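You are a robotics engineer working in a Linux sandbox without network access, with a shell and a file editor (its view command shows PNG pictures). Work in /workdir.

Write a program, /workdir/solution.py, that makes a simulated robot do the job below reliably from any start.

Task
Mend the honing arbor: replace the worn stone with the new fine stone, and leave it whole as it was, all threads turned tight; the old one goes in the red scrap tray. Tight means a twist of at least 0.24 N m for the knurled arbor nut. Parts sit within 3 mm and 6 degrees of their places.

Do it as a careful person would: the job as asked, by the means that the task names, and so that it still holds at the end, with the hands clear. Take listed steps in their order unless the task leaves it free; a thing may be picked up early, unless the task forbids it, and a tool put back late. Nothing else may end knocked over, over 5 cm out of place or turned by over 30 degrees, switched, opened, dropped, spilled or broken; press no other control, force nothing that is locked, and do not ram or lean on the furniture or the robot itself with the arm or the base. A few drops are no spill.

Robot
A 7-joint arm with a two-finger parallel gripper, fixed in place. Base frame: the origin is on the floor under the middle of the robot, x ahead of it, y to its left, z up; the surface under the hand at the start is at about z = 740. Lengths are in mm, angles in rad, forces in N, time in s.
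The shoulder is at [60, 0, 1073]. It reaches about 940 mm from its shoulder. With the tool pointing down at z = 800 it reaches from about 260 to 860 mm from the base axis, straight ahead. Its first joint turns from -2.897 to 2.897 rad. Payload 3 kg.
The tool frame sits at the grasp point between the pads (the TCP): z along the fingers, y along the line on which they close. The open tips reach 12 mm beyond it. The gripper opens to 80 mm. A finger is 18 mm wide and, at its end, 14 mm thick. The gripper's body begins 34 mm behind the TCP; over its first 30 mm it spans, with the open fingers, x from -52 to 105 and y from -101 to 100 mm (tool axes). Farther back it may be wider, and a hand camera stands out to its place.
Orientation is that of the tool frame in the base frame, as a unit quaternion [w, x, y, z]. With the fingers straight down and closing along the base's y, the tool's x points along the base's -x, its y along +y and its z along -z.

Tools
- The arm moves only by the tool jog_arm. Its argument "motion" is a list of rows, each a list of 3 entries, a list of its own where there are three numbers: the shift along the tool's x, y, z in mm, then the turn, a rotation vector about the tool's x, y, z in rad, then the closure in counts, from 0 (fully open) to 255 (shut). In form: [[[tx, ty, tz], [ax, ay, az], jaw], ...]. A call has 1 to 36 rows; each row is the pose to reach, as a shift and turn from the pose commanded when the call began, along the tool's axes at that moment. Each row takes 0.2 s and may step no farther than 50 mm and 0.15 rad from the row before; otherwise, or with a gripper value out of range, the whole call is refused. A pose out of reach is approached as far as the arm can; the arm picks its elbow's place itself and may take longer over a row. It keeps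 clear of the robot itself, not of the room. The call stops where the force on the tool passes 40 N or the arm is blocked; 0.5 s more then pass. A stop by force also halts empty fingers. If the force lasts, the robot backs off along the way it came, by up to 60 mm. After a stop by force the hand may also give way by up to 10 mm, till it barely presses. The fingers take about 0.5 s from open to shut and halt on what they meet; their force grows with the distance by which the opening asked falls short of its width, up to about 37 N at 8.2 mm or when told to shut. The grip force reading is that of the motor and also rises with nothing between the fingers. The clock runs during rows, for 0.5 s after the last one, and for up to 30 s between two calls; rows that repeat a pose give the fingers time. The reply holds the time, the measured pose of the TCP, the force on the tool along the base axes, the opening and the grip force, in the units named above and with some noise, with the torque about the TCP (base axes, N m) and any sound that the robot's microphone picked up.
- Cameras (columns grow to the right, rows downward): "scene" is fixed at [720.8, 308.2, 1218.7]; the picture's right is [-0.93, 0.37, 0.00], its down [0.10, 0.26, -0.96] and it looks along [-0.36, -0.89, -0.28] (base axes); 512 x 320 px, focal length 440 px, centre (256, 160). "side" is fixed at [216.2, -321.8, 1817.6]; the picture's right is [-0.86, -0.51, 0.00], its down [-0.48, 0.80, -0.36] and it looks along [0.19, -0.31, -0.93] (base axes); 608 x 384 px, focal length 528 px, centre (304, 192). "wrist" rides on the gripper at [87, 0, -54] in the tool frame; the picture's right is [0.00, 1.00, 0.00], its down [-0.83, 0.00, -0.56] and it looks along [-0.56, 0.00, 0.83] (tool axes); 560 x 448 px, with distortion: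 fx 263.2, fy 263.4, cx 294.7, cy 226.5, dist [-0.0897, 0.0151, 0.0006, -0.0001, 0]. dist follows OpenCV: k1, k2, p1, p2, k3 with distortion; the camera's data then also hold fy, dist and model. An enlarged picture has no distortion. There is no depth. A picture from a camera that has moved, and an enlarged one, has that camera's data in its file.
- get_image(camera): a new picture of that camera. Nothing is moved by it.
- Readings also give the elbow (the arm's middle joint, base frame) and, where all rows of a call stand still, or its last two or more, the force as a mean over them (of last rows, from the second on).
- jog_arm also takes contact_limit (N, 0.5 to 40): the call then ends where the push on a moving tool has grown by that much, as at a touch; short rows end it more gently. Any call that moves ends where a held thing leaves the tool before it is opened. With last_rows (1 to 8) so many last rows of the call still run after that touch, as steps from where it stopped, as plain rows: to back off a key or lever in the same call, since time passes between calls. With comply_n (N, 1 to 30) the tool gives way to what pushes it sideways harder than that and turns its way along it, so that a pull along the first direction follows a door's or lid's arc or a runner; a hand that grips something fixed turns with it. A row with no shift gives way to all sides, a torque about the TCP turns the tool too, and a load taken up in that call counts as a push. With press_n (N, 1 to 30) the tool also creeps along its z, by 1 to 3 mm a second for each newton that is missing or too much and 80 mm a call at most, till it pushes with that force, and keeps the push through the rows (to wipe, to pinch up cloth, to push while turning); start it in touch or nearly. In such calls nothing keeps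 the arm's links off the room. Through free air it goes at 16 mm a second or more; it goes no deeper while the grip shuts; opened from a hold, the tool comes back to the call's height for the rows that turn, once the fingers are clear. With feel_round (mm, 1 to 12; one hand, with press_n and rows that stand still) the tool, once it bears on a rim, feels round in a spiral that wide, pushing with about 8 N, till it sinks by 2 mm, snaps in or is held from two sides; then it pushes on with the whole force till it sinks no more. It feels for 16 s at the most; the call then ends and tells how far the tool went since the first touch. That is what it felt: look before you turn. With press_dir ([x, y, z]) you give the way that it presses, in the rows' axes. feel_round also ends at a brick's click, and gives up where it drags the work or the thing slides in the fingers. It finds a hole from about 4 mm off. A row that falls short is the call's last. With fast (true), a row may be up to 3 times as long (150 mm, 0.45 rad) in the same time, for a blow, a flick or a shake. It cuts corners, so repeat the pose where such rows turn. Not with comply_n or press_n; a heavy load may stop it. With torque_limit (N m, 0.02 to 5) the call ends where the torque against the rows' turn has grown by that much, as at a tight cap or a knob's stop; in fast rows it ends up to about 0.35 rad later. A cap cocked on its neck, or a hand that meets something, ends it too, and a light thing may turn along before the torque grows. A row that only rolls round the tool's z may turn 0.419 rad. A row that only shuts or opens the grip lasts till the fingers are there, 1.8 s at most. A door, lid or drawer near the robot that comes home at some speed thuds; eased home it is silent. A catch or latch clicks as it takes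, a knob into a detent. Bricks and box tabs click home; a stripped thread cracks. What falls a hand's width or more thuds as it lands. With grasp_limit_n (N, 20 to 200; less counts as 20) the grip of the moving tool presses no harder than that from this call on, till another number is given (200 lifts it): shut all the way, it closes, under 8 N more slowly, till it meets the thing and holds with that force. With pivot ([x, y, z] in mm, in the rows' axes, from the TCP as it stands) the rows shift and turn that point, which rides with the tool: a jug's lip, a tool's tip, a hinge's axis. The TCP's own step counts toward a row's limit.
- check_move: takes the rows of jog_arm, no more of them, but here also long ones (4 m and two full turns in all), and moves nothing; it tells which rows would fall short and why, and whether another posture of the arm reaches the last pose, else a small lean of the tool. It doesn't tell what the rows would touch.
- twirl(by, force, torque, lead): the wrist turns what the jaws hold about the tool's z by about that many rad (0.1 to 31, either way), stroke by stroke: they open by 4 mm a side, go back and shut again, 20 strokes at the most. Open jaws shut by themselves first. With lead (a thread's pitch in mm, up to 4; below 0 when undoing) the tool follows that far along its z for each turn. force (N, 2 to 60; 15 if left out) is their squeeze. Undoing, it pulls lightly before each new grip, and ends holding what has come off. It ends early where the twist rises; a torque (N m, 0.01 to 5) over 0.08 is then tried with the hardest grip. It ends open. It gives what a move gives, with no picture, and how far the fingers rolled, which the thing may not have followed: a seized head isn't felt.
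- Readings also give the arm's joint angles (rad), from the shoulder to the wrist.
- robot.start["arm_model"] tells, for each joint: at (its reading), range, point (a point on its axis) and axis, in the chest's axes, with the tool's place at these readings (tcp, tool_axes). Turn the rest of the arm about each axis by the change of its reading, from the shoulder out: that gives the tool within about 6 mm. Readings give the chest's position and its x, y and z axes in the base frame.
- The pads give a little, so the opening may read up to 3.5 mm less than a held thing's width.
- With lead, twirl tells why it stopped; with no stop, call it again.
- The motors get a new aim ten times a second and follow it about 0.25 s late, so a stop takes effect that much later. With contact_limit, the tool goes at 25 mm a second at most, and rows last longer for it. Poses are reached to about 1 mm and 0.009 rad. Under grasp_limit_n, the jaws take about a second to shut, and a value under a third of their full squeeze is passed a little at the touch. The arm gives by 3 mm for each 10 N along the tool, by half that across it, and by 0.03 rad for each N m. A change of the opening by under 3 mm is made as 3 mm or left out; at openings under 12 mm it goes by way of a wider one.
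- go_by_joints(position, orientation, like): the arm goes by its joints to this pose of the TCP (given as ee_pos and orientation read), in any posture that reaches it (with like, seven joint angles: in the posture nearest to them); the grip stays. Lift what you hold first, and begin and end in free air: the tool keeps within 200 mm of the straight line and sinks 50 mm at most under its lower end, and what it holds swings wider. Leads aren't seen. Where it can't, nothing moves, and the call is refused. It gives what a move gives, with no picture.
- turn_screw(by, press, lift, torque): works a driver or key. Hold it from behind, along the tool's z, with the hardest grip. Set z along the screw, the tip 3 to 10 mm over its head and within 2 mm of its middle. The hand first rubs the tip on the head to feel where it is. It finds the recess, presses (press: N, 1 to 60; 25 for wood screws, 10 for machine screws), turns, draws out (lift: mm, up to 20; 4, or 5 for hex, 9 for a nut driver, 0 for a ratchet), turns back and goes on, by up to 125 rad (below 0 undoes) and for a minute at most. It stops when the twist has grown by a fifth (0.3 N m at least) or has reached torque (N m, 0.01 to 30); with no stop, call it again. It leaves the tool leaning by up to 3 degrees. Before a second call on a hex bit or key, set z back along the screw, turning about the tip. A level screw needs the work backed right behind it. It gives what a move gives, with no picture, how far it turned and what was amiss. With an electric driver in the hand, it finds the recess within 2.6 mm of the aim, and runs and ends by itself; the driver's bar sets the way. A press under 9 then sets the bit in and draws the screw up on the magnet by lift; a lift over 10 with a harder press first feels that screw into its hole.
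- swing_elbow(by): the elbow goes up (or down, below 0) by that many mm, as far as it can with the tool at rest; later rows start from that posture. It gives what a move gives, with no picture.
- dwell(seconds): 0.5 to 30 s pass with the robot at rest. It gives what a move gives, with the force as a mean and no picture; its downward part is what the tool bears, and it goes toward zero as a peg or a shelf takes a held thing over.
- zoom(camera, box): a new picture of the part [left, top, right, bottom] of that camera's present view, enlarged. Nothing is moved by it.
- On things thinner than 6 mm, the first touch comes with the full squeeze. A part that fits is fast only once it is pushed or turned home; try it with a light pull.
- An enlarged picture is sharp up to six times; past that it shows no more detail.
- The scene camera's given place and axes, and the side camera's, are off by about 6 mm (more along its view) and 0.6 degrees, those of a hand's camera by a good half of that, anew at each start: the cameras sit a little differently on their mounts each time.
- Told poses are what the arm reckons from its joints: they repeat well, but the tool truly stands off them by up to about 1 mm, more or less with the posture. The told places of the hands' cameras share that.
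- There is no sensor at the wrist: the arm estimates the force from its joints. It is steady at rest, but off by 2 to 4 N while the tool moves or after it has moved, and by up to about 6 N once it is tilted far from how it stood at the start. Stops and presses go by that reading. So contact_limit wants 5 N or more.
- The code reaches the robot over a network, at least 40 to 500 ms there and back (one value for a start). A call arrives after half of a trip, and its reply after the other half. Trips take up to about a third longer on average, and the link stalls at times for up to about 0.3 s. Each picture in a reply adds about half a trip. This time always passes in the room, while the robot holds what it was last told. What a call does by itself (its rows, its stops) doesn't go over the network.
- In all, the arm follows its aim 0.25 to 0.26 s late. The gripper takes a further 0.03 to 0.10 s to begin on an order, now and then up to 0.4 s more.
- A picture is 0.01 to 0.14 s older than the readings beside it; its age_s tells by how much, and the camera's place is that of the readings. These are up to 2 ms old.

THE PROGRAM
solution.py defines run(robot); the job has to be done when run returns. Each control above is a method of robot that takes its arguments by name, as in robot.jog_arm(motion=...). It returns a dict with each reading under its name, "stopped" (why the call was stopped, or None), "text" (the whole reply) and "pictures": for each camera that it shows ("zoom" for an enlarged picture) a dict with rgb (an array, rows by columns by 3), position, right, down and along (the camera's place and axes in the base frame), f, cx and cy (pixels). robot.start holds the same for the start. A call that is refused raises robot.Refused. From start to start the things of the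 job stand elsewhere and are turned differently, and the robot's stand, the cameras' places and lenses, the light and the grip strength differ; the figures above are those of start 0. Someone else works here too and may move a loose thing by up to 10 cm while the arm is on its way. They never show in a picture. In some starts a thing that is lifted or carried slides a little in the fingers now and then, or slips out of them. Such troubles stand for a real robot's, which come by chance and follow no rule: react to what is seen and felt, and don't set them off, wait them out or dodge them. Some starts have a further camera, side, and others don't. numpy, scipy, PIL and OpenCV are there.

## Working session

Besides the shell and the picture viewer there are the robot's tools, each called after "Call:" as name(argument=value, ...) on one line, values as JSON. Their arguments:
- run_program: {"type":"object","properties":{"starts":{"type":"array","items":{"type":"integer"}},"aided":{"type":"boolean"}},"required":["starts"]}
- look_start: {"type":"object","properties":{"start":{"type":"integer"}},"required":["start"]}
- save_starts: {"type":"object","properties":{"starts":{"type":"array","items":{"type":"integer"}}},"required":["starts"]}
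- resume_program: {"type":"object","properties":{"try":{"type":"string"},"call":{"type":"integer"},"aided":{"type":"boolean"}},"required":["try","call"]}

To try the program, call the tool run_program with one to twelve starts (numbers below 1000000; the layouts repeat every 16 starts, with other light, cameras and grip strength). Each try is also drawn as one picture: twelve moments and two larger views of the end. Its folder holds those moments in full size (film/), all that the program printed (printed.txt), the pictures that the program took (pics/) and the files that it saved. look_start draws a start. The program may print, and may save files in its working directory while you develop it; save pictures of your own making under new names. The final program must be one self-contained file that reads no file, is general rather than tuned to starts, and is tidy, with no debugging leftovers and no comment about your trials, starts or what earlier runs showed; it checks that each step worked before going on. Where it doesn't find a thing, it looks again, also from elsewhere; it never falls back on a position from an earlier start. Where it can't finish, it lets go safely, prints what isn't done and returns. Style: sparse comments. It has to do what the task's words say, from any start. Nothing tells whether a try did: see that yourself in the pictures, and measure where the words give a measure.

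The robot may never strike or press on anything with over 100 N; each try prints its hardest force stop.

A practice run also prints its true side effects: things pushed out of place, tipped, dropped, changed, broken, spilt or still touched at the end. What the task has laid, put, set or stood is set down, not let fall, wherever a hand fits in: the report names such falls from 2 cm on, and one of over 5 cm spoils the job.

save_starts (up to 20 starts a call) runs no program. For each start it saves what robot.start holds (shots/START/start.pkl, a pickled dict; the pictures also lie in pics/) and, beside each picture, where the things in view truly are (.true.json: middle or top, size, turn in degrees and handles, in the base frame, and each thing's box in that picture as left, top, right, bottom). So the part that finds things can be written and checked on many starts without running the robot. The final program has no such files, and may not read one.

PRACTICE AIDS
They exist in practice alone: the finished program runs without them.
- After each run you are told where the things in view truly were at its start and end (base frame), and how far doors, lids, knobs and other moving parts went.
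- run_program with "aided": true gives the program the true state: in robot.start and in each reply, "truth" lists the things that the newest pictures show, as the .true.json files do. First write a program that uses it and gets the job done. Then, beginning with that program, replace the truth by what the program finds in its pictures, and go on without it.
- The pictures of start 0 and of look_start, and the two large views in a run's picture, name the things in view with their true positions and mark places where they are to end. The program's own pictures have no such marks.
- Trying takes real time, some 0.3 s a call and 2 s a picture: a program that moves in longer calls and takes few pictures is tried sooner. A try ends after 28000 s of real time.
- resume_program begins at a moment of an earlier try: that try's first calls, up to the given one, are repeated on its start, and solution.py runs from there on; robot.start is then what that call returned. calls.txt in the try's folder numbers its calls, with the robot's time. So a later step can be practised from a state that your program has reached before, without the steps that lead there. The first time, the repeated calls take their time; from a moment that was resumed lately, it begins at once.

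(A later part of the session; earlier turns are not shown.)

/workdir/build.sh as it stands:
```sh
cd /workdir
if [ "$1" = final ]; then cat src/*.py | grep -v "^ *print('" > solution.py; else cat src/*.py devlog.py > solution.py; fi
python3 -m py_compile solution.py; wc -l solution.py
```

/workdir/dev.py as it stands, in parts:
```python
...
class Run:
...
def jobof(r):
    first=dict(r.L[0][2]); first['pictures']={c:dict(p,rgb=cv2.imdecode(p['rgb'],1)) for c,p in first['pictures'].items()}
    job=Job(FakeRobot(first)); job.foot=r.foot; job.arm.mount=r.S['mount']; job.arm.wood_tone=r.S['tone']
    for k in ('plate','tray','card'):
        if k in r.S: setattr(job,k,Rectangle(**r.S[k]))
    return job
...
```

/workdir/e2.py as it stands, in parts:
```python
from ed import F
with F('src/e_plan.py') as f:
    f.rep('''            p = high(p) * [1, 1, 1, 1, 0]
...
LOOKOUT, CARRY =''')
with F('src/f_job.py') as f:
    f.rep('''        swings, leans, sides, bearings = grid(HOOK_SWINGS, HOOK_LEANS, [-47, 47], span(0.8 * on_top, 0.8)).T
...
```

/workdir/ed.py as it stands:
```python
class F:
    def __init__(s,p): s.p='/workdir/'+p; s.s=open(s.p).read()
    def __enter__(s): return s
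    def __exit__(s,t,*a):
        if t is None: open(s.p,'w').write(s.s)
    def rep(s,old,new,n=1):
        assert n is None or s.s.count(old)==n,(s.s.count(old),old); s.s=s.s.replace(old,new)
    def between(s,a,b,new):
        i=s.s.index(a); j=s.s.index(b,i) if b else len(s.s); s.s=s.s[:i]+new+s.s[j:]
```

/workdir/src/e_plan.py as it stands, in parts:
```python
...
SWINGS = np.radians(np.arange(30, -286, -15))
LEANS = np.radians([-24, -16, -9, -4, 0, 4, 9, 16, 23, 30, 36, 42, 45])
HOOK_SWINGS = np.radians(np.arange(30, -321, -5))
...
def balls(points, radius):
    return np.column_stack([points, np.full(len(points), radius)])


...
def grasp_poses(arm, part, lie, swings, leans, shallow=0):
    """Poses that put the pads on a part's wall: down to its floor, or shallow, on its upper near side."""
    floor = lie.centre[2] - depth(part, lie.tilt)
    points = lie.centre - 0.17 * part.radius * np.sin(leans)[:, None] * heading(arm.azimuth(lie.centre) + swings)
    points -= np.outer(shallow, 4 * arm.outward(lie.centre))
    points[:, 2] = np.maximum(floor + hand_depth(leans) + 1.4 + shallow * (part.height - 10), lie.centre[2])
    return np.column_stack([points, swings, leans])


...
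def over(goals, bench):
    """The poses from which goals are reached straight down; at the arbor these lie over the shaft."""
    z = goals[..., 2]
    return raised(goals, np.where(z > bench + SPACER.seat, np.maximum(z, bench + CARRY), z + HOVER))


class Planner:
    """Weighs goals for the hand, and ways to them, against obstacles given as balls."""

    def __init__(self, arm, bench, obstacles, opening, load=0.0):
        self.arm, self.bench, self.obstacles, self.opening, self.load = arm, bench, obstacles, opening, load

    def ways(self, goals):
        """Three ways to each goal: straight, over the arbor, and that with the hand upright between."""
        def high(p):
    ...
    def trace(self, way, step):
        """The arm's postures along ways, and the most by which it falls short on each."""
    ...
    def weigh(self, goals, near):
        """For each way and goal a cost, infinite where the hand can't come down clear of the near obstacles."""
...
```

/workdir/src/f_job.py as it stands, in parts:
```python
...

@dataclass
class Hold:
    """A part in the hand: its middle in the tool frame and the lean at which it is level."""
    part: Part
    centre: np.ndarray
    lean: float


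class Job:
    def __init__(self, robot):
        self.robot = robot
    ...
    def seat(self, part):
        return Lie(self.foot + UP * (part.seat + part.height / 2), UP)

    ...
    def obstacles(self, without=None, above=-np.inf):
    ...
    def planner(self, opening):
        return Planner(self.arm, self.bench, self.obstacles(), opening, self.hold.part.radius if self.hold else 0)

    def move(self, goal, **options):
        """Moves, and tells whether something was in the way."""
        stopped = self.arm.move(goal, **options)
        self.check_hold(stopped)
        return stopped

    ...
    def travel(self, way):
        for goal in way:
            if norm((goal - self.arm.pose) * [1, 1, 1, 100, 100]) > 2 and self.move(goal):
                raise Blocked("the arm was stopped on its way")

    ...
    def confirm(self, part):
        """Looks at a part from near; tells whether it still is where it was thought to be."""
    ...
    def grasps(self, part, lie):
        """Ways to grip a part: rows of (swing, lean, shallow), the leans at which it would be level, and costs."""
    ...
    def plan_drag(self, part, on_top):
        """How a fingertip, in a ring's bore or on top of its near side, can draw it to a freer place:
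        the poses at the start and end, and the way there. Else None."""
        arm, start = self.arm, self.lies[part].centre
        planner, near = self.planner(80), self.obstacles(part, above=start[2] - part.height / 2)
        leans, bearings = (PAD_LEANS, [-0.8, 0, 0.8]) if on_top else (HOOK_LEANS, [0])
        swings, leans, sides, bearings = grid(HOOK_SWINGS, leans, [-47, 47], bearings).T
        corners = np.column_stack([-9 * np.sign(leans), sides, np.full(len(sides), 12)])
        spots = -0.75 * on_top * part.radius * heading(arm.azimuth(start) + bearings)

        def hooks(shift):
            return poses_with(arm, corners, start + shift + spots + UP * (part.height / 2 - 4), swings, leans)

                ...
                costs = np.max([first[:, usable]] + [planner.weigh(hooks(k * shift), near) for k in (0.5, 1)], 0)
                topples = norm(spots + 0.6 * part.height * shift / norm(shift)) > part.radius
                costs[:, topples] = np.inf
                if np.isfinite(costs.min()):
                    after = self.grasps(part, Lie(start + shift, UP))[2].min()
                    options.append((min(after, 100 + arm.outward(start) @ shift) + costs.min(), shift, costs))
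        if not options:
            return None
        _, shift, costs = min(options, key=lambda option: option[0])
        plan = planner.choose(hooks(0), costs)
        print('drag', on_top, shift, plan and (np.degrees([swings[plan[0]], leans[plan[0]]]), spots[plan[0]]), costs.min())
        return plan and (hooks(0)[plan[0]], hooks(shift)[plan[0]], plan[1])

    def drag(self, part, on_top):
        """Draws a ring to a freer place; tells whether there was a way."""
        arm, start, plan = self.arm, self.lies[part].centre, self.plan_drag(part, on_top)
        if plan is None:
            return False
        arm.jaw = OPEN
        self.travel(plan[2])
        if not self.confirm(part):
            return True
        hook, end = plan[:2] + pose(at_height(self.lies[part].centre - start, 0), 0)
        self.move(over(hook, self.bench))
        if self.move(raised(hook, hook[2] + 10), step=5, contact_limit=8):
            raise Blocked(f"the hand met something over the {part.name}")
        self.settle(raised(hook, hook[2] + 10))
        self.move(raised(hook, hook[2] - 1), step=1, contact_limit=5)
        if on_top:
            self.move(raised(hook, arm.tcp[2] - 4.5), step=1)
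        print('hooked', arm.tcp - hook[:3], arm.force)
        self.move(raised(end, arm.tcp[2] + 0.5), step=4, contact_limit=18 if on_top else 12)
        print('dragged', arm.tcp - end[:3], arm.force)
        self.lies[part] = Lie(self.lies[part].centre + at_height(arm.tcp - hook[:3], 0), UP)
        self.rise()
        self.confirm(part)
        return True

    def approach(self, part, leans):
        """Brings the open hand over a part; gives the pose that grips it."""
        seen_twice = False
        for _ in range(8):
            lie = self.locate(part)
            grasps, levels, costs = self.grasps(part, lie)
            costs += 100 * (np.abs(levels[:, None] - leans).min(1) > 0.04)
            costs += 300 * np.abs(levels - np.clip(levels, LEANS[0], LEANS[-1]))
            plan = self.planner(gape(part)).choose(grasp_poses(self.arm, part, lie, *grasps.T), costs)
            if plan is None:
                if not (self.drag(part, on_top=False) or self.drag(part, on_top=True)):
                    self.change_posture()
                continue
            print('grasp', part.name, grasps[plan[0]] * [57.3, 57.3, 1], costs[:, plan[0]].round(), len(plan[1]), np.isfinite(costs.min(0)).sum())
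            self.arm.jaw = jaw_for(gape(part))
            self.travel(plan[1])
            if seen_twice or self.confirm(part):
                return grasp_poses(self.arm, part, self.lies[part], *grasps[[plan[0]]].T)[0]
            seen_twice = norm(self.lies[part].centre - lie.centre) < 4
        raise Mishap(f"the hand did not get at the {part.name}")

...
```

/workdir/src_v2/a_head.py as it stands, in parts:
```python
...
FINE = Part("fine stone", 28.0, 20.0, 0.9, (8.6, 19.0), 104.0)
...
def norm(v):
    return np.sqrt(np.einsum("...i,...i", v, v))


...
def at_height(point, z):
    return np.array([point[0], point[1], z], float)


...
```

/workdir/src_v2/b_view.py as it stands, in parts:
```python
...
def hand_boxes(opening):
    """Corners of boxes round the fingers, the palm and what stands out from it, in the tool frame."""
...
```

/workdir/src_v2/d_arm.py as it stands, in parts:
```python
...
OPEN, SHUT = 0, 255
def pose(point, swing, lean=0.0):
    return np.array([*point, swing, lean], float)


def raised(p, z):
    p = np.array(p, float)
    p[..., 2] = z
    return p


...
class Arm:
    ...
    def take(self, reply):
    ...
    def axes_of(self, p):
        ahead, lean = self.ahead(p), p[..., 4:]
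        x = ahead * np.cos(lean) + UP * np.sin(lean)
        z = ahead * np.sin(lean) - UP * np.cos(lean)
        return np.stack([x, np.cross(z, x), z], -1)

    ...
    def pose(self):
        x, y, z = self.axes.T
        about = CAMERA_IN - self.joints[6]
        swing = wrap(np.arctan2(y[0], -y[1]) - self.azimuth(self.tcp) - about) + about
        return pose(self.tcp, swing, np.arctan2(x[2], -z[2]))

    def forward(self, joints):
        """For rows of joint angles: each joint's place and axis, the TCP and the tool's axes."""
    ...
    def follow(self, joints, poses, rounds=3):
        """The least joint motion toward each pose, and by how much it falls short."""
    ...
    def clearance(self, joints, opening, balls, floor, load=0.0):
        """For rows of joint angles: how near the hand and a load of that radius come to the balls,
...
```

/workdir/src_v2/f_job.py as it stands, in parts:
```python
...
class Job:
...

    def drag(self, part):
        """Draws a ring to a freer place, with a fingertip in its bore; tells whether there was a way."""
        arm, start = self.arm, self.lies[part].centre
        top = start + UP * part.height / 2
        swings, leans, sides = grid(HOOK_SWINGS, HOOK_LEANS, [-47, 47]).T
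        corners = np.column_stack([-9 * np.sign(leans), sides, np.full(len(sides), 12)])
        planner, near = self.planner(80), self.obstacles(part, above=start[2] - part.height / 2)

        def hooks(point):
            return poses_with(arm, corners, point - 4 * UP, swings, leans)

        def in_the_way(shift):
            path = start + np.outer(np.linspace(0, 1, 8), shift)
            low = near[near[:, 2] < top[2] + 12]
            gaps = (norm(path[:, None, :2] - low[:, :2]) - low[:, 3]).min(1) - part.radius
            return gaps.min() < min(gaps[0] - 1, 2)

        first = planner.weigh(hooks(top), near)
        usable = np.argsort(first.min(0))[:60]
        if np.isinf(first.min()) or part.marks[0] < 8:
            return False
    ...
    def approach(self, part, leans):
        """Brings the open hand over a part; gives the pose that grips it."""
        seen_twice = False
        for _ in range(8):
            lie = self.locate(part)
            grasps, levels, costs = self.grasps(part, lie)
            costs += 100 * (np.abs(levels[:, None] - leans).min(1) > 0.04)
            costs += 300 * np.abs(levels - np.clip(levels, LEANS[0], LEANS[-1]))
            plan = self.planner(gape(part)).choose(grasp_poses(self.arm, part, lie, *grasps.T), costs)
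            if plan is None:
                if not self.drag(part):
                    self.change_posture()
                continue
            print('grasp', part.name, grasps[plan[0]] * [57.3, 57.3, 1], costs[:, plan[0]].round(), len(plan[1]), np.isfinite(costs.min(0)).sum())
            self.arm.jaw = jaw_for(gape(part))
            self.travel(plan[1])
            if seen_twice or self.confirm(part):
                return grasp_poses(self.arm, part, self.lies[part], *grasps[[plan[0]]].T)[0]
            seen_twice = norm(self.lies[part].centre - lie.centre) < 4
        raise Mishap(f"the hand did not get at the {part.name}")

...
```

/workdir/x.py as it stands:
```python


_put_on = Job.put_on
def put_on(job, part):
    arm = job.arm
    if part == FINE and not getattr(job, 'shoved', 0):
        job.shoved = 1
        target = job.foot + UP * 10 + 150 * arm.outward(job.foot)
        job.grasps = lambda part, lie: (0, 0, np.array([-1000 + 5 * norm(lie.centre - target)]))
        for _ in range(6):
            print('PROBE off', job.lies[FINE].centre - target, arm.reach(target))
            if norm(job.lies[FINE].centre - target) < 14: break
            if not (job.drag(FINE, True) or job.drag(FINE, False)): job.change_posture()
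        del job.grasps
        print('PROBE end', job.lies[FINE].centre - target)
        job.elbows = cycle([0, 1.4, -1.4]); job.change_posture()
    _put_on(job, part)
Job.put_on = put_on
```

```bash
cd /workdir && grep -c "carry None" runs/04[124]*/notes.txt | grep -v ":0" | tr '\n' ' '; echo; grep -h -A0 "carry (.*84[34]\.[0-9]* *\])" runs/04[124]*/notes.txt | sed 's/array//g' | sed 's/.*\]), (\[\(.*\)\]), (\[\(.*\)\]), .*/\1 | \2/' | awk '{printf "%s ;", $0} NR%3==0{print ""}'; cat > t37.py <<'EOF'
from dev import *
r=Run(48,0); j=jobof(r); arm=j.arm; arm.take(r.L[305][2])
g,l,c=j.grasps(FINE,j.seat(FINE))
for le in np.unique(g[:,1]): print(np.degrees(le).round(), c[:,g[:,1]==le].min())
for le in (36,39,42,45):
  for z in (0,):
    p=grasp_poses(arm,FINE,j.seat(FINE),np.radians([-75.]),np.radians([le])); q,s=arm.follow(arm.joints[None],p,30)
    print(le,(j.seat(FINE).centre-p[0,:3])@arm.axes_of(p[0]),arm.clearance(q,76,j.obstacles(above=844),740))
print(hand_boxes(76))
r=Run(48,9); j=jobof(r); arm=j.arm
for i in range(234,240):
    o=r.L[i][2]
    if 'joint angles' in o:
        arm.take(o); print(i,r.L[i][0],arm.pose[:3],np.degrees(arm.pose[3:]),arm.joints,arm.force,arm.clearance(arm.joints[None],80,j.obstacles(),740),o['stopped'])
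print(r.L[238][1]['motion'][-1],len(r.L[238][1]['motion']), r.L[238][2]['text'][:400])
EOF
python3 t37.py
```

```text
runs/041_start28/notes.txt:1 runs/041_start30/notes.txt:1 runs/041_start31/notes.txt:3 runs/041_start32/notes.txt:1 runs/041_start33/notes.txt:1 runs/041_start34/notes.txt:1 runs/041_start35/notes.txt:2 runs/041_start36/notes.txt:1 runs/041_start37/notes.txt:1 runs/041_start38/notes.txt:1 runs/041_start39/notes.txt:1 runs/041_start40/notes.txt:5 runs/042_start41/notes.txt:2 runs/042_start42/notes.txt:2 runs/042_start43/notes.txt:1 runs/042_start44/notes.txt:2 runs/042_start45/notes.txt:2 runs/042_start46/notes.txt:1 runs/042_start47/notes.txt:3 runs/042_start48/notes.txt:2 runs/042_start49/notes.txt:1 runs/042_start50/notes.txt:1 runs/042_start51/notes.txt:3 runs/042_start52/notes.txt:1 runs/044_start404/notes.txt:2 runs/044_start405/notes.txt:1 runs/044_start54/notes.txt:2 runs/044_start55/notes.txt:2 runs/044_start56/notes.txt:2 runs/044_start57/notes.txt:3 runs/044_start58/notes.txt:1 runs/044_start59/notes.txt:2 runs/044_start60/notes.txt:1 runs/044_start61/notes.txt:5 runs/044_start62/notes.txt:1 runs/044_start63/notes.txt:2 
-45.  ,  36.18 | -1.,  1.,  2. ;-- ;-75.  ,  35.67 | 0., 1., 2. ;
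-- ;-285.  ,   35.96 | -0.,  1.,  2. ;-- ;
30.  , 36.08 | 1., 2., 3. ;-- ;-240.  ,   35.85 | 1., 2., 3. ;
-- ;-270.  ,   35.57 | 0., 1., 2. ;-- ;
-240.  ,   36.64 | 0., 1., 2. ;-- ;30.  , 35.91 | 0., 2., 3. ;
-- ;15.  , 36.46 | -1.,  0.,  2. ;-- ;
-255.  ,   36.37 | -0.,  1.,  1. ;-- ;-45.  ,  35.96 | -1.,  0.,  2. ;
-- ;-120. ,   36.2 | -1.,  0.,  1. ;-- ;
-255.  ,   35.95 | 2., 3., 4. ;-- ;-270.  ,   44.33 | -3., -2., -1. ;
-- ;-285.  ,   36.02 | 1., 3., 4. ;-- ;
-120.  ,   36.25 | -0.,  1.,  2. ;-- ;-15.  ,  35.99 | -1.,  0.,  2. ;
-- ;-75. ,  36.2 | 1., 2., 3. ;-- ;
-75.  ,  36.14 | 1., 2., 3. ;-- ;30.  , 35.77 | 0., 1., 2. ;
-- ;30.  , 35.75 | 1., 2., 3. ;-- ;
30.  , 36.15 | 1., 2., 3. ;-- ;-255.  ,   36.47 | 0., 1., 2. ;
-- ;-270.  ,   35.86 | -1.,  0.,  1. ;-- ;
-270. ,   36.1 | 1., 2., 3. ;-- ;-270.  ,   35.81 | -1.,  0.,  1. ;
-- ;-45.  ,  36.48 | -0.,  1.,  2. ;-- ;
-15.  ,  36.26 | -0.,  3.,  4. ;-- ;-60. ,  35.8 | -0.,  1.,  2. ;
-- ;30. , 35.7 | 1., 2., 3. ;-- ;
-255.,   36. | 1., 2., 3. ;-- ;-285.  ,   35.92 | 1., 2., 3. ;
-- ;-120.  ,   36.89 | -1.,  0.,  1. ;-- ;
30.  , 35.75 | 1., 2., 3. ;-- ;30.  , 36.36 | 1., 2., 3. ;
-24.0 inf
-16.0 inf
-9.0 inf
-4.0 inf
0.0 inf
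4.0 inf
9.0 inf
16.0 inf
23.0 inf
30.0 inf
36.0 3.9563748015739426
42.0 0.5875211895719479
45.0 -1.0864879054994978
36 [-1.5   0.01  6.82] [2.23]
39 [-1.69  0.01  6.85] [4.4]
42 [-1.88  0.01  6.84] [6.56]
45 [-2.04  0.02  6.8 ] [8.71]
[[[  -9.    38.    -7. ]
  [   9.    52.5   12. ]]

 [[  -9.   -52.5   -7. ]
  [   9.   -38.    12. ]]

 [[ -10.    45.   -17. ]
  [  10.    59.    -7. ]]

 [[ -10.   -59.   -17. ]
  [  10.   -45.    -7. ]]

 [[ -10.5   49.   -34. ]
  [  10.5   65.   -17. ]]

 [[ -10.5  -65.   -34. ]
  [  10.5  -49.   -17. ]]

 [[ -18.  -104.  -126. ]
  [  18.   101.   -34. ]]

 [[ -52.   -17.   -80. ]
  [ -30.    17.   -37. ]]

 [[ -32.  -100.  -130. ]
  [  32.   100.   -62. ]]

 [[ -38.   -86.  -146. ]
  [  38.     0.  -112. ]]

 [[  30.   -12.   -85. ]
  [  72.    12.   -58. ]]

 [[  72.   -13.   -73. ]
  [ 106.    13.   -37. ]]]
234 jog_arm [740.  552.3 820.4] [-24.73  36.99] [ 0.89  1.29 -0.36  0.9  -0.05  0.42 -2.47] [0.4 0.9 1.8] [15.81] None
235 dwell [740.1 552.5 820.8] [-24.62  37.13] [ 0.89  1.29 -0.36  0.9  -0.05  0.42 -2.47] [0.4 0.8 1.9] [15.81] None
237 jog_arm [739.1 553.2 820.2] [-25.33  37.2 ] [ 0.9   1.29 -0.37  0.9  -0.05  0.43 -2.45] [0.5 1.1 1.8] [17.73] None
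238 jog_arm [738.3 552.3 783.4] [-24.69  36.92] [ 0.87  1.39 -0.35  0.81 -0.06  0.42 -2.45] [1.1 1.5 1.6] [2.05] stopped in row 8: the arm was blocked; the commanded pose is now the measured one
239 jog_arm [738.2 552.2 783.2] [-24.69  36.92] [ 0.87  1.39 -0.35  0.81 -0.06  0.42 -2.45] [1.1 1.7 1.6] [2.05] None
[[-24.23965659470636, 0.2387579190840921, 31.571091836175842], [0.007329087786420967, -0.0034594090973988074, -0.0011440952723419837], 0] 8 time: 512.7
ee_pos: [738.3, 552.3, 783.4]
orientation: [-0.041, 0.941, 0.119, 0.314]
contact_force: [1.1, 1.5, 1.6]
wrist_torque: [0.04, 0.22, 0.12]
grip_width: 80.0
grip_force: 0.0
joint angles: [0.869, 1.389, -0.351, 0.808, -0.056, 0.417, -2.449]
elbow: [291.0, 230.0, 1054.0]
joints allow a turn about the tool's z of: [4.887, -1.396]
the wrist leant on something, up to 12 N
chest position: [-0.1
```

```bash
cd /workdir && grep -h -B1 "carry None" runs/04[124]*/notes.txt | grep hold | awk '{print $3}' | sort | uniq -c; cat > e3.py <<'EOF'
from ed import F
with F('src/e_plan.py') as f:
    f.rep("23, 30, 36, 42, 45]","23, 30, 35, 39, 42, 45]")
    f.rep('''class Planner:''','''@dataclass
class Drag:
    """A fingertip's stroke from one pose to another, and the way there."""
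    cost: float
    on_top: bool
    stroke: np.ndarray
    way: np.ndarray


class Planner:''')
with F('src/f_job.py') as f:
    f.rep('''        """How a fingertip, in a ring's bore or on top of its near side, can draw it to a freer place:
        the poses at the start and end, and the way there. Else None."""
''','''        """How a fingertip, in a ring's bore or on top of its near side, can draw it to a freer place; or None."""
''')
    f.rep("        _, shift, costs = min(options,","        cost, shift, costs = min(options,")
    f.rep('''        return plan and (hooks(0)[plan[0]], hooks(shift)[plan[0]], plan[1])
''','''        return plan and Drag(cost + 6 * on_top, on_top, np.array([hooks(0), hooks(shift)])[:, plan[0]], plan[1])
''')
    f.rep("spots[plan[0]]), costs.min())","spots[plan[0]]), costs.min(), cost)")
    f.between('    def drag(self, part, on_top):','        self.move(over(hook, self.bench))','''    def drag(self, part):
        """Draws a ring to a freer place; tells whether there was a way."""
        arm, start = self.arm, self.lies[part].centre
        plans = [self.plan_drag(part, on_top) for on_top in (False, True)]
        if not any(plans):
            return False
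        plan = min(filter(None, plans), key=lambda plan: plan.cost)
        arm.jaw = OPEN
        self.travel(plan.way)
        if not self.confirm(part):
            return True
        hook, end = plan.stroke + pose(at_height(self.lies[part].centre - start, 0), 0)
''')
    f.rep("        if on_top:\n            self.move","        if plan.on_top:\n            self.move")
    f.rep("18 if on_top else 12","18 if plan.on_top else 12")
    f.rep("if not (self.drag(part, on_top=False) or self.drag(part, on_top=True)):","if not self.drag(part):")
with F('x.py') as f:
    f.rep("(job.drag(FINE, True) or job.drag(FINE, False))","job.drag(FINE)")
EOF
python3 e3.py; cat >> t37.py <<'EOF'
print('----')
arm.take(r.L[235][2]); hook=raised(arm.pose,arm.pose[2]-50); print(j.planner(80).weigh(hook[None],j.obstacles()))
q=arm.joints[None]
for dz in range(0,55,10):
    q,s=arm.follow(q,raised(arm.pose,arm.pose[2]-dz)[None],6); print(dz,q[0],arm.clearance(q,80,j.obstacles(),740))
arm.take(r.L[233][2]); print(arm.joints); print(j.planner(80).weigh(hook[None],j.obstacles()))
post,_=j.planner(80).trace(j.planner(80).ways(over(hook[None],740))[0],60); print(post[-1])
EOF
python3 t37.py | sed -n '/----/,$p'; python3 - <<'EOF'
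import pickle,glob
n=0
for f in sorted(glob.glob('/workdir/runs/04[1248]*/log.pkl')):
    n+=1
    for i,(nm,kw,o) in enumerate(pickle.load(open(f,'rb'))):
        for l in o.get('text','').splitlines():
            if 'leant' in l or 'struck' in l or 'touch' in l.split(':')[0]: print(f[14:26],i,l[:100])
print(n)
EOF
```

```text
     29 fine
     35 worn
----
[[inf]
 [inf]
 [inf]]
0 [ 0.89  1.29 -0.36  0.91 -0.05  0.42 -2.47] [15.62]
10 [ 0.88  1.32 -0.36  0.88 -0.05  0.42 -2.47] [10.21]
20 [ 0.88  1.35 -0.36  0.85 -0.05  0.42 -2.46] [5.78]
30 [ 0.87  1.38 -0.36  0.82 -0.05  0.42 -2.46] [2.54]
40 [ 0.87  1.41 -0.36  0.78 -0.05  0.42 -2.45] [0.68]
50 [ 0.86  1.45 -0.36  0.73 -0.05  0.43 -2.45] [0.04]
[ 0.77  0.03 -0.13  2.15  0.02  0.57 -3.15]
[[inf]
 [inf]
 [inf]]
[[ 0.89  1.29 -0.36  0.91 -0.04  0.42 -2.48]]
041_start28/ 391 the tool went since the first touch: [-0.4, 0.7, -3.3]
041_start28/ 421 the tool went since the first touch: [-0.4, 0.9, -3.2]
041_start28/ 451 the tool went since the first touch: [0.1, 1.1, -3.6]
041_start28/ 480 the tool went since the first touch: [0.0, 0.0, 0.0]
041_start28/ 517 the tool went since the first touch: [0.0, 0.0, 0.0]
041_start28/ 552 the tool went since the first touch: [0.0, 0.0, 0.0]
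041_start28/ 585 the tool went since the first touch: [0.0, 0.0, 0.0]
041_start28/ 617 the tool went since the first touch: [0.0, 0.0, 0.0]
041_start32/ 307 the tool went since the first touch: [-0.5, 0.7, 0.1]
041_start35/ 311 the tool went since the first touch: [0.0, 0.1, 0.0]
041_start36/ 290 the tool went since the first touch: [-0.1, -0.1, 0.0]
041_start37/ 299 the tool went since the first touch: [-0.4, -0.7, -3.5]
042_start43/ 317 the tool went since the first touch: [-0.8, 0.6, -3.3]
042_start51/ 329 the tool went since the first touch: [0.0, -0.1, -0.1]
044_start404 324 the tool went since the first touch: [-0.3, -0.4, -3.8]
044_start58/ 299 the tool went since the first touch: [-0.7, 0.2, -3.5]
044_start60/ 359 the tool went since the first touch: [-0.8, 0.5, -3.5]
048_start0/l 253 the wrist leant on something, up to 5 N
048_start9/l 238 the wrist leant on something, up to 12 N
41
```

```bash
cd /workdir && grep -E "entered nut|felt round|Trying" runs/041_start28/notes.txt | cut -c1-110; cat > t38.py <<'EOF'
from dev import *
def parts(arm,joints,balls):
    places, spindles, tcp, axes = arm.forward(joints[None]); centres=balls[:,:3]
    local=((centres - tcp[:, None]) @ axes); out=[min((norm(local-np.clip(local,l,h))-balls[:,3]).min() for l,h in hand_boxes(80)[6:])]
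    back, side, elbow, wrist = -axes[:, :, 2], spindles[:, 5], places[:, 3], places[:, 5]
    forearm = wrist + 0.35 * (elbow - wrist)
    for a, b, radius in ((tcp + 125 * back, tcp + 207 * back, 48), (tcp + 207 * back, wrist, 57),(wrist + 50 * side, wrist + 85 * side, 62), (wrist + 80 * side, forearm + 40 * side, 60),(wrist, elbow, 57)):
        rod,to=(b-a),centres-a; t=np.clip((to*rod).sum(-1,keepdims=True)/(rod**2).sum(),0,1); g=norm(to-t*rod)-radius-balls[:,3]; out.append(g.min())
    return np.array(out)
for run,st in [(48,s) for s in (0,2,9,14,15)]+[(47,2),(47,9),(47,15),(41,37),(41,40),(44,56)]:
    r=Run(run,st); j=jobof(r); arm=j.arm; ob=j.obstacles(); ob=ob[norm(ob[:,:2]-j.foot[:2])<40]
    for i,(n,kw,o) in enumerate(r.L):
        if 'joint angles' in o:
            g=parts(arm,np.array(o['joint angles']),ob)
            if g[1:].min()<5 or 'leant' in o['text']: print(run,st,i,g.round(1),'LEANT' if 'leant' in o['text'] else '')
EOF
python3 t38.py
```

```text
[204|320] Trying again, since the worn stone slipped out of the fingers.
[251|391] Trying again, since the worn stone slipped out of the fingers.
[390|606] entered nut [0.23 0.76 1.58] [ 0.2 -2.  -0.5]
[392|612] felt round [-0.17  1.76 -2.62] [ 0.1 -1.8 -0.3]
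[420|650] entered nut [0.02 0.92 0.97] [-1.8  1.2  0.8]
[422|656] felt round [-0.18  1.82 -2.33] [-0.3 -1.   0.5]
[450|694] entered nut [-0.51  0.82  0.83] [-1.8 -0.4  0.9]
[452|700] felt round [-0.31  1.72 -2.77] [-0.8 -0.7 -0.4]
[479|737] entered nut [-0.09  1.63 -2.94] [-1.2  0.9  1.6]
[481|742] felt round [-0.09  1.63 -2.94] [-0.7 -1.6  1.2]
[516|792] entered nut [-0.28  0.11  0.2 ] [-1.2 -0.9  0.3]
[518|797] felt round [-0.68  0.81 -3.  ] [-1.3 -0.4  0.4]
[531|815] Trying again, since the nut did not go into its place.
[551|844] entered nut [-0.29  0.95 -2.85] [-4.1  1.7  1.9]
[553|849] felt round [-0.29  0.95 -2.85] [ 0.  -1.   1.3]
[584|891] entered nut [-0.56  0.58 -2.94] [-0.9  0.4  1.5]
[586|896] felt round [-0.56  0.58 -2.94] [-0.2 -1.9  1.5]
[616|937] entered nut [ 0.26 -0.01 -2.82] [ 0.3 -1.7  2. ]
[618|942] felt round [ 0.26 -0.01 -2.82] [ 0.1 -1.4  1.9]
[648|983] entered nut [ 0.71  0.61 -3.17] [-0.9 -1.3  0.6]
48 0 253 [15.8 43.7  3.8 45.8 73.4  4.6] LEANT
48 2 237 [ 7.5 25.   4.2 38.8 60.7 11.3] 
48 2 238 [ 8.  25.7  4.  38.3 60.4 10.6] 
48 9 238 [19.6 52.2  2.  39.  59.   2. ] LEANT
48 9 239 [19.6 52.2  2.  39.  59.   2. ] 
48 15 244 [19.5 67.8  4.3 39.1 63.9  4.3] 
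```

```bash
cd /workdir && sed -i 's/(tcp + 207 \* back, wrist, 57)/(tcp + 207 * back, wrist, 61)/' src/d_arm.py && grep -n "wrist, 61" src/d_arm.py && cat src/*.py x.py devlog.py > solution.py; python3 -m py_compile solution.py; cat > leant.py <<'EOF'
import pickle,glob,sys
for f in sorted(glob.glob('/workdir/runs/%s*/log.pkl'%sys.argv[1])):
    for i,(nm,kw,o) in enumerate(pickle.load(open(f,'rb'))):
        for l in o.get('text','').splitlines():
            if 'leant' in l or 'struck' in l: print(f[14:27],i,l[:100])
EOF
```

```text
117:        for a, b, radius in ((tcp + 125 * back, tcp + 207 * back, 48), (tcp + 207 * back, wrist, 61),
```

Call:
run_program(starts=[18,25,31,16], aided=true)

```text
start 18: the program ran to its end; ended at 975 s after 509 calls; force stops 0; side effects: none; picture: runs/049_start18/film.png
truly, at the start (base frame, mm): wheel flange middle [495.0, 566.0, 805.0], turned -45.0 degrees; coarse stone middle [495.0, 566.0, 820.0], turned -45.0 degrees; brass spacer ring middle [495.0, 566.0, 837.0], turned -45.0 degrees; fine stone middle [594.0, 648.0, 750.0], turned 111.0 degrees; wheel flange middle [495.0, 566.0, 869.0], turned -45.0 degrees; clamping sleeve middle [495.0, 566.0, 883.0], turned -45.0 degrees; knurled arbor nut middle [495.0, 566.0, 900.0], turned -45.0 degrees; worn stone middle [495.0, 566.0, 854.0], turned -45.0 degrees; red scrap tray inside top [403.0, 764.0, 744.0], turned -45.0 degrees
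truly, at the end (base frame, mm): coarse stone middle [495.0, 566.0, 820.0], turned -47.0 degrees; brass spacer ring middle [495.0, 566.0, 837.0], turned -47.0 degrees; fine stone middle [495.0, 566.0, 854.0], turned 152.0 degrees; wheel flange middle [495.0, 566.0, 869.0], turned -49.0 degrees; clamping sleeve middle [495.0, 566.0, 883.0], turned -50.0 degrees; knurled arbor nut middle [495.0, 566.0, 900.0], turned 67.0 degrees; worn stone middle [397.0, 756.0, 754.0], turned -76.0 degrees; red scrap tray inside top [403.0, 764.0, 744.0], turned -45.0 degrees; scrap tray middle [403.0, 764.0, 755.0], turned -45.0 degrees; leaflet middle [782.0, 754.0, 873.0], turned -34.0 degrees
[506] The nut took a twist of 0.50 N m.
[509] Done.

start 25: the program ran to its end; ended at 1108 s after 541 calls; force stops 1, the hardest at 40 N; side effects: none; picture: runs/049_start25/film.png
truly, at the start (base frame, mm): wheel flange middle [636.0, 424.0, 805.0], turned -45.0 degrees; coarse stone middle [636.0, 424.0, 820.0], turned -45.0 degrees; brass spacer ring middle [636.0, 424.0, 837.0], turned -45.0 degrees; fine stone middle [726.0, 475.0, 750.0], turned 40.0 degrees; wheel flange middle [636.0, 424.0, 869.0], turned -45.0 degrees; clamping sleeve middle [636.0, 424.0, 883.0], turned -45.0 degrees; knurled arbor nut middle [636.0, 424.0, 900.0], turned -45.0 degrees; worn stone middle [636.0, 424.0, 854.0], turned -45.0 degrees; red scrap tray inside top [544.0, 622.0, 744.0], turned -45.0 degrees
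truly, at the end (base frame, mm): wheel flange middle [636.0, 425.0, 805.0], turned -47.0 degrees; coarse stone middle [636.0, 425.0, 820.0], turned -47.0 degrees; brass spacer ring middle [636.0, 425.0, 837.0], turned -48.0 degrees; fine stone middle [637.0, 424.0, 854.0], turned 56.0 degrees; wheel flange middle [637.0, 424.0, 869.0], turned -35.0 degrees; clamping sleeve middle [636.0, 424.0, 883.0], turned -52.0 degrees; knurled arbor nut middle [636.0, 424.0, 900.0], turned 44.0 degrees; worn stone middle [546.0, 623.0, 754.0], turned -104.0 degrees; red scrap tray inside top [544.0, 622.0, 744.0], turned -45.0 degrees; scrap tray middle [544.0, 622.0, 755.0], turned -45.0 degrees
[330] Trying again, since the fingers missed the fine stone.
[538] The nut took a twist of 0.49 N m.
[541] Done.

start 31: the program ran to its end; ended at 905 s after 463 calls; force stops 0; side effects: none; picture: runs/049_start31/film.png
truly, at the start (base frame, mm): wheel flange middle [750.0, -100.0, 805.0], turned -90.0 degrees; coarse stone middle [750.0, -100.0, 820.0], turned -90.0 degrees; brass spacer ring middle [750.0, -100.0, 837.0], turned -90.0 degrees; fine stone middle [845.0, -152.0, 750.0], turned -60.0 degrees; wheel flange middle [750.0, -100.0, 869.0], turned -90.0 degrees; clamping sleeve middle [750.0, -100.0, 883.0], turned -90.0 degrees; knurled arbor nut middle [750.0, -100.0, 900.0], turned -90.0 degrees; worn stone middle [750.0, -100.0, 854.0], turned -90.0 degrees; red scrap tray inside top [825.0, 105.0, 744.0], turned -90.0 degrees
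truly, at the end (base frame, mm): wheel flange middle [750.0, -100.0, 805.0], turned -92.0 degrees; coarse stone middle [750.0, -100.0, 820.0], turned -92.0 degrees; brass spacer ring middle [750.0, -100.0, 837.0], turned -93.0 degrees; fine stone middle [750.0, -100.0, 854.0], turned -85.0 degrees; wheel flange middle [750.0, -100.0, 869.0], turned -95.0 degrees; clamping sleeve middle [750.0, -100.0, 883.0], turned -127.0 degrees; knurled arbor nut middle [750.0, -100.0, 900.0], turned 40.0 degrees; worn stone middle [826.0, 103.0, 754.0], turned -150.0 degrees; red scrap tray inside top [825.0, 105.0, 744.0], turned -90.0 degrees; scrap tray middle [825.0, 105.0, 755.0], turned -90.0 degrees; leaflet middle [1065.0, -112.0, 873.0], turned -100.0 degrees
[460] The nut took a twist of 0.56 N m.
[463] Done.

start 16: the program ran to its end; ended at 987 s after 494 calls; force stops 0; side effects: none; picture: runs/049_start16/film.png
truly, at the start (base frame, mm): wheel flange middle [353.0, -636.0, 805.0], turned -135.0 degrees; coarse stone middle [353.0, -636.0, 820.0], turned -135.0 degrees; brass spacer ring middle [353.0, -636.0, 837.0], turned -135.0 degrees; fine stone middle [459.0, -704.0, 750.0], turned 122.0 degrees; wheel flange middle [353.0, -636.0, 869.0], turned -135.0 degrees; clamping sleeve middle [353.0, -636.0, 883.0], turned -135.0 degrees; knurled arbor nut middle [353.0, -636.0, 900.0], turned -135.0 degrees; worn stone middle [353.0, -636.0, 854.0], turned -135.0 degrees; red scrap tray inside top [551.0, -545.0, 744.0], turned -135.0 degrees
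truly, at the end (base frame, mm): wheel flange middle [353.0, -636.0, 805.0], turned -137.0 degrees; coarse stone middle [353.0, -636.0, 820.0], turned -137.0 degrees; brass spacer ring middle [353.0, -636.0, 837.0], turned -138.0 degrees; fine stone middle [354.0, -637.0, 854.0], turned 0.0 degrees; wheel flange middle [354.0, -637.0, 869.0], turned 145.0 degrees; clamping sleeve middle [353.0, -636.0, 883.0], turned 175.0 degrees; knurled arbor nut middle [353.0, -636.0, 900.0], turned -21.0 degrees; worn stone middle [553.0, -545.0, 754.0], turned 18.0 degrees; red scrap tray inside top [551.0, -545.0, 744.0], turned -135.0 degrees; leaflet middle [588.0, -827.0, 873.0], turned -127.0 degrees; scrap tray middle [551.0, -545.0, 755.0], turned -135.0 degrees
[245] Trying again, since the hand did not get at the fine stone.
[491] The nut took a twist of 0.48 N m.
[494] Done.
```

```bash
cd /workdir && python3 leant.py 049; for s in 18 25 31 16; do echo "-- $s"; sed -n '/PROBE end/,/deliver flange/p' runs/049_start$s/notes.txt | grep -E "PROBE|drag |Trying|grasp|STOP|gripped|carry None|slid" | sed 's/array//g' | cut -c1-130; done
```

```text
-- 18
[232|445] PROBE end [-0.01  4.91 -0.28]
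[234|450] drag True [  9.57 -23.1    0.  ] (([-25.,  37.]), ([-20.85,  -2.49,  -0.  ])) 0.20477111846093266 87.64979271908032
[246|489] drag True [ -0. -25.   0.] (([-200.,  -23.]), ([-20.91,  -1.94,  -0.  ])) 12.167631242315863 92.7006541956827
[264|543] drag False [ 60.1 -60.1   0. ] (([-315.,   58.]), ([-0., -0., -0.])) -1.7254521817228365 -6.529275385401029
[264|543] drag True [ 60.1 -60.1   0. ] (([-135.,  -30.]), ([-13.49, -16.09,  -0.  ])) 4.05066405822409 -0.7531591454541022
[279|602] grasp fine stone [-135.01  -24.      0.  ] [ inf  inf 100.] 5 6
[289|624] gripped fine stone 55.4 [ 0.36 -0.62  0.07]
[292|627] carry None
[303|644] grasp fine stone [-105.01   39.      0.  ] [-18. -17. -16.] 1 477
[309|656] gripped fine stone 55.6 [-0.29  0.28 -0.27]
[318|676] slid fine stone [ 0.03  0.2  -0.31] [ 0.1 -0.4  2.8]
-- 25
[285|659] PROBE end [-12.39  13.94  -0.04]
[288|669] drag True [-60.1  60.1   0. ] (([-30.,  30.]), ([-16.63, -12.82,  -0.  ])) 5.7955968530132385 13.355492881131237
[302|726] grasp fine stone [-15.  23.   0.] [108. 109. 110.] 1 4
[308|736] gripped fine stone 55.1 [-0.29  0.59 -0.07]
[311|739] carry None
[324|761] grasp fine stone [-45.  39.   0.] [-17. -13. -12.] 1 556
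[330|773] STOP stopped in row 1: the force on the tool passed its limit at 40 N (the readings are from after the stop); the comman
[330|773] gripped fine stone 62.1 [ 0.42 -0.59 -0.66]
[330|773] Trying again, since the fingers missed the fine stone.
[332|777] grasp fine stone [-45.  39.   0.] [-18. -17. -16.] 1 557
[337|787] gripped fine stone 55.1 [-0.14 -0.28  0.06]
[350|807] slid fine stone [ 0.4   0.05 41.07] [-1.1  0.8 -0.3]
[351|812] slid fine stone [ 0.    0.25 -0.03] [-0.9 -0.2  7.9]
-- 31
[224|465] PROBE end [ -5.3  -10.26  -0.4 ]
[227|473] drag True [-32.53 -78.53   0.  ] (([-250.,   16.]), ([-20.74,   3.29,  -0.  ])) 12.037960743867226 14.789776314768496
[242|530] grasp fine stone [-120.01  -24.      0.  ] [101. 102. 103.] 1 9
[248|544] gripped fine stone 54.9 [-0.14 -0.24 -0.27]
[251|547] carry None
[262|566] grasp fine stone [-90.01  39.     0.  ] [-17. -15. -14.] 1 515
[268|579] gripped fine stone 55.2 [0.1  0.14 0.34]
[279|602] slid fine stone [-0.08  0.01 -0.79] [0.4 2.5 0.1]
-- 16
[245|491] PROBE end [-6.29 14.74 -0.18]
[245|491] Trying again, since the hand did not get at the fine stone.
[251|577] drag False [-50.   0.   0.] (([-310.,   58.]), ([-0.,  0., -0.])) 13.259920388129906 92.31694488540131
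[251|577] drag True [-78.53 -32.53   0.  ] (([-5., 23.]), ([-8.8 , 19.07, -0.  ])) 2.6412852839818957 4.141912099129174
[267|635] grasp fine stone [ 0. 35.  0.] [102. 103. 104.] 1 9
[273|644] gripped fine stone 55.1 [-0.12 -0.04  0.72]
[276|648] carry None
[287|667] grasp fine stone [-105.01   39.      0.  ] [-17. -16. -15.] 1 535
[293|676] gripped fine stone 55.1 [-0.34  0.15 -0.54]
[305|695] slid fine stone [-0.2  -0.29 40.38] [ 0.2  0.  -3.5]
[306|699] slid fine stone [-0.2  -0.19 -0.72] [-0.9  1.3  0.3]
```

```bash
cd /workdir && awk -F'[\\[|]' '$2>=314 && $2<=340' runs/049_start25/notes.txt | sed 's/array//g' | cut -c1-140; cat > t39.py <<'EOF'
from dev import *
r=Run(49,25); print(r.foot)
for i in range(325,340):
    n,kw,o=r.L[i]; t=[(t['centre'],t['tilt']) for t in o.get('truth') or [] if t['name']=='fine stone']
    print(i,n,o['hand'][0],o['hand'][2],o.get('contact_force'),o.get('wrist_torque'),o.get('grip_force'),t,(o.get('stopped') or '')[:50],len(kw.get('motion',[])))
print(r.L[330][2]['text'][-700:])
EOF
python3 t39.py
```

```text
[316|748] hold fine stone [-1.05 -0.05  6.18] moved [ 0.02 -0.05  0.07] 0.1 0.77
[320|756] set down fine stone [-0.56 -0.48 -0.3 ]
[324|761] loose? fine stone [436.02 500.33 749.78]  0.67 True
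[324|761] grasp fine stone [-45.  39.   0.] [-17. -13. -12.] 1 556
[327|767] loose? fine stone [435.94 500.21 749.87]  0.69 True
[330|773] STOP stopped in row 1: the force on the tool passed its limit at 40 N (the readings are from after the stop); the commanded pose i
[330|773] gripped fine stone 62.1 [ 0.42 -0.59 -0.66]
[330|773] Trying again, since the fingers missed the fine stone.
[332|777] deliver fine stone [39. 42. 45.]
[332|777] grasp fine stone [-45.  39.   0.] [-18. -17. -16.] 1 557
[334|780] loose? fine stone [435.9  499.9  749.66]  0.68 True
[337|787] gripped fine stone 55.1 [-0.14 -0.28  0.06]
[340|790] hold fine stone [-1.67 -0.09  6.84] moved [-0.12 -0.09 -0.17] 0.8 0.66
[340|790] carry (([636.59, 424.89, 843.9 ]), ([-45.  ,  39.58]), ([-4., -3., -1.]), 3)
[636.59 424.89 739.9 ]
325 jog_arm [432.8 500.2 806.7] 76.0 [0.4, -0.2, 0.0] [0.12, -0.15, -0.01] 0.0 [([436.0, 500.0, 750.0], 0)]  10
326 dwell [432.4 499.8 806.5] 76.0 [1.2, 0.6, -0.5] [0.07, -0.13, -0.05] 0.1 [([436.0, 500.0, 750.0], 0)]  0
327 zoom [432.4 499.8 806.5] 76.0 None None None [([436.0, 500.0, 750.0], 0)]  0
328 jog_arm [432.3 500.  806.7] 76.0 [1.1, -1.5, 0.0] [0.23, -0.07, 0.04] 0.0 [([436.0, 500.0, 750.0], 0)]  1
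329 jog_arm [433.7 499.6 756.1] 76.0 [1.1, 0.1, -0.5] [0.0, -0.06, 0.03] 0.2 [([436.0, 500.0, 750.0], 0)]  11
330 jog_arm [433.4 499.2 755.6] 62.1 [0.3, -1.6, -1.5] [0.18, -0.26, 0.15] 0.0 [([436.0, 499.0, 750.0], 0)] stopped in row 1: the force on the tool passed its 2
331 jog_arm [433.4 499.1 755.7] 80.0 [0.4, -1.7, -1.6] [0.19, -0.26, 0.16] 0.1 [([436.0, 499.0, 750.0], 0)]  2
332 jog_arm [433.3 498.8 806. ] 80.0 [0.6, 0.1, -1.7] [0.13, -0.24, -0.07] 0.1 [([436.0, 499.0, 750.0], 0)]  7
333 dwell [433.5 498.7 805.7] 80.0 [0.7, 0.1, -1.8] [0.14, -0.23, -0.06] 0.1 [([436.0, 499.0, 750.0], 0)]  0
334 zoom [433.5 498.7 805.7] 80.0 None None None [([436.0, 499.0, 750.0], 0)]  0
335 jog_arm [433.2 499.6 806. ] 76.0 [1.5, 0.2, 0.4] [0.1, -0.07, -0.07] 0.0 [([436.0, 499.0, 750.0], 0)]  1
336 jog_arm [432.8 499.2 756.1] 76.0 [-0.8, -0.2, 2.0] [0.15, -0.17, 0.1] 0.0 [([436.0, 499.0, 750.0], 0)]  10
337 jog_arm [432.8 499.2 756.1] 55.1 [1.2, -0.2, 2.3] [0.18, 0.08, 0.1] 37.1 [([436.0, 499.0, 750.0], 0)]  2
338 jog_arm [432.7 499.5 805.8] 55.1 [-0.1, 0.8, -0.8] [-0.02, -0.13, 0.0] 37.1 [([436.0, 499.0, 800.0], 0)]  7
339 dwell [432.8 499.4 805.6] 55.1 [0.1, 0.7, -0.9] [-0.01, -0.12, 0.0] 36.9 [([436.0, 499.0, 799.0], 0)]  0
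time: 773.1
ee_pos: [433.4, 499.2, 755.6]
orientation: [-0.024, 0.94, 0.065, 0.334]
contact_force: [0.3, -1.6, -1.5]
mean force: [-1.4, -0.89, 1.8]
wrist_torque: [0.18, -0.26, 0.15]
grip_width: 62.1
grip_force: 0.0
joint angles: [1.812, 1.021, -0.778, 2.112, 0.077, -0.065, -1.941]
elbow: [44.9, 305.1, 1188.2]
joints allow a turn about the tool's z of: [4.887, -2.793]
chest position: [0.0, -0.1, 1073.0]
chest axes: [[1.0, 0.0, 0.0], [0.0, 1.0, 0.0], [0.0, 0.0, 1.0]]
stops so far: 1, the hardest at 40 N
stopped in row 1: the force on the tool passed its limit at 40 N (the readings are from after the stop); the commanded pose is now the measured one
```

```bash
cd /workdir && sed -i 's/hand_depth(leans) + 1.4 +/hand_depth(leans) + 2.2 +/' src/e_plan.py && grep -n "+ 2.2 +" src/e_plan.py && sh build.sh
```

```text
37:    points[:, 2] = np.maximum(floor + hand_depth(leans) + 2.2 + shallow * (part.height - 10), lie.centre[2])
1675 solution.py
```

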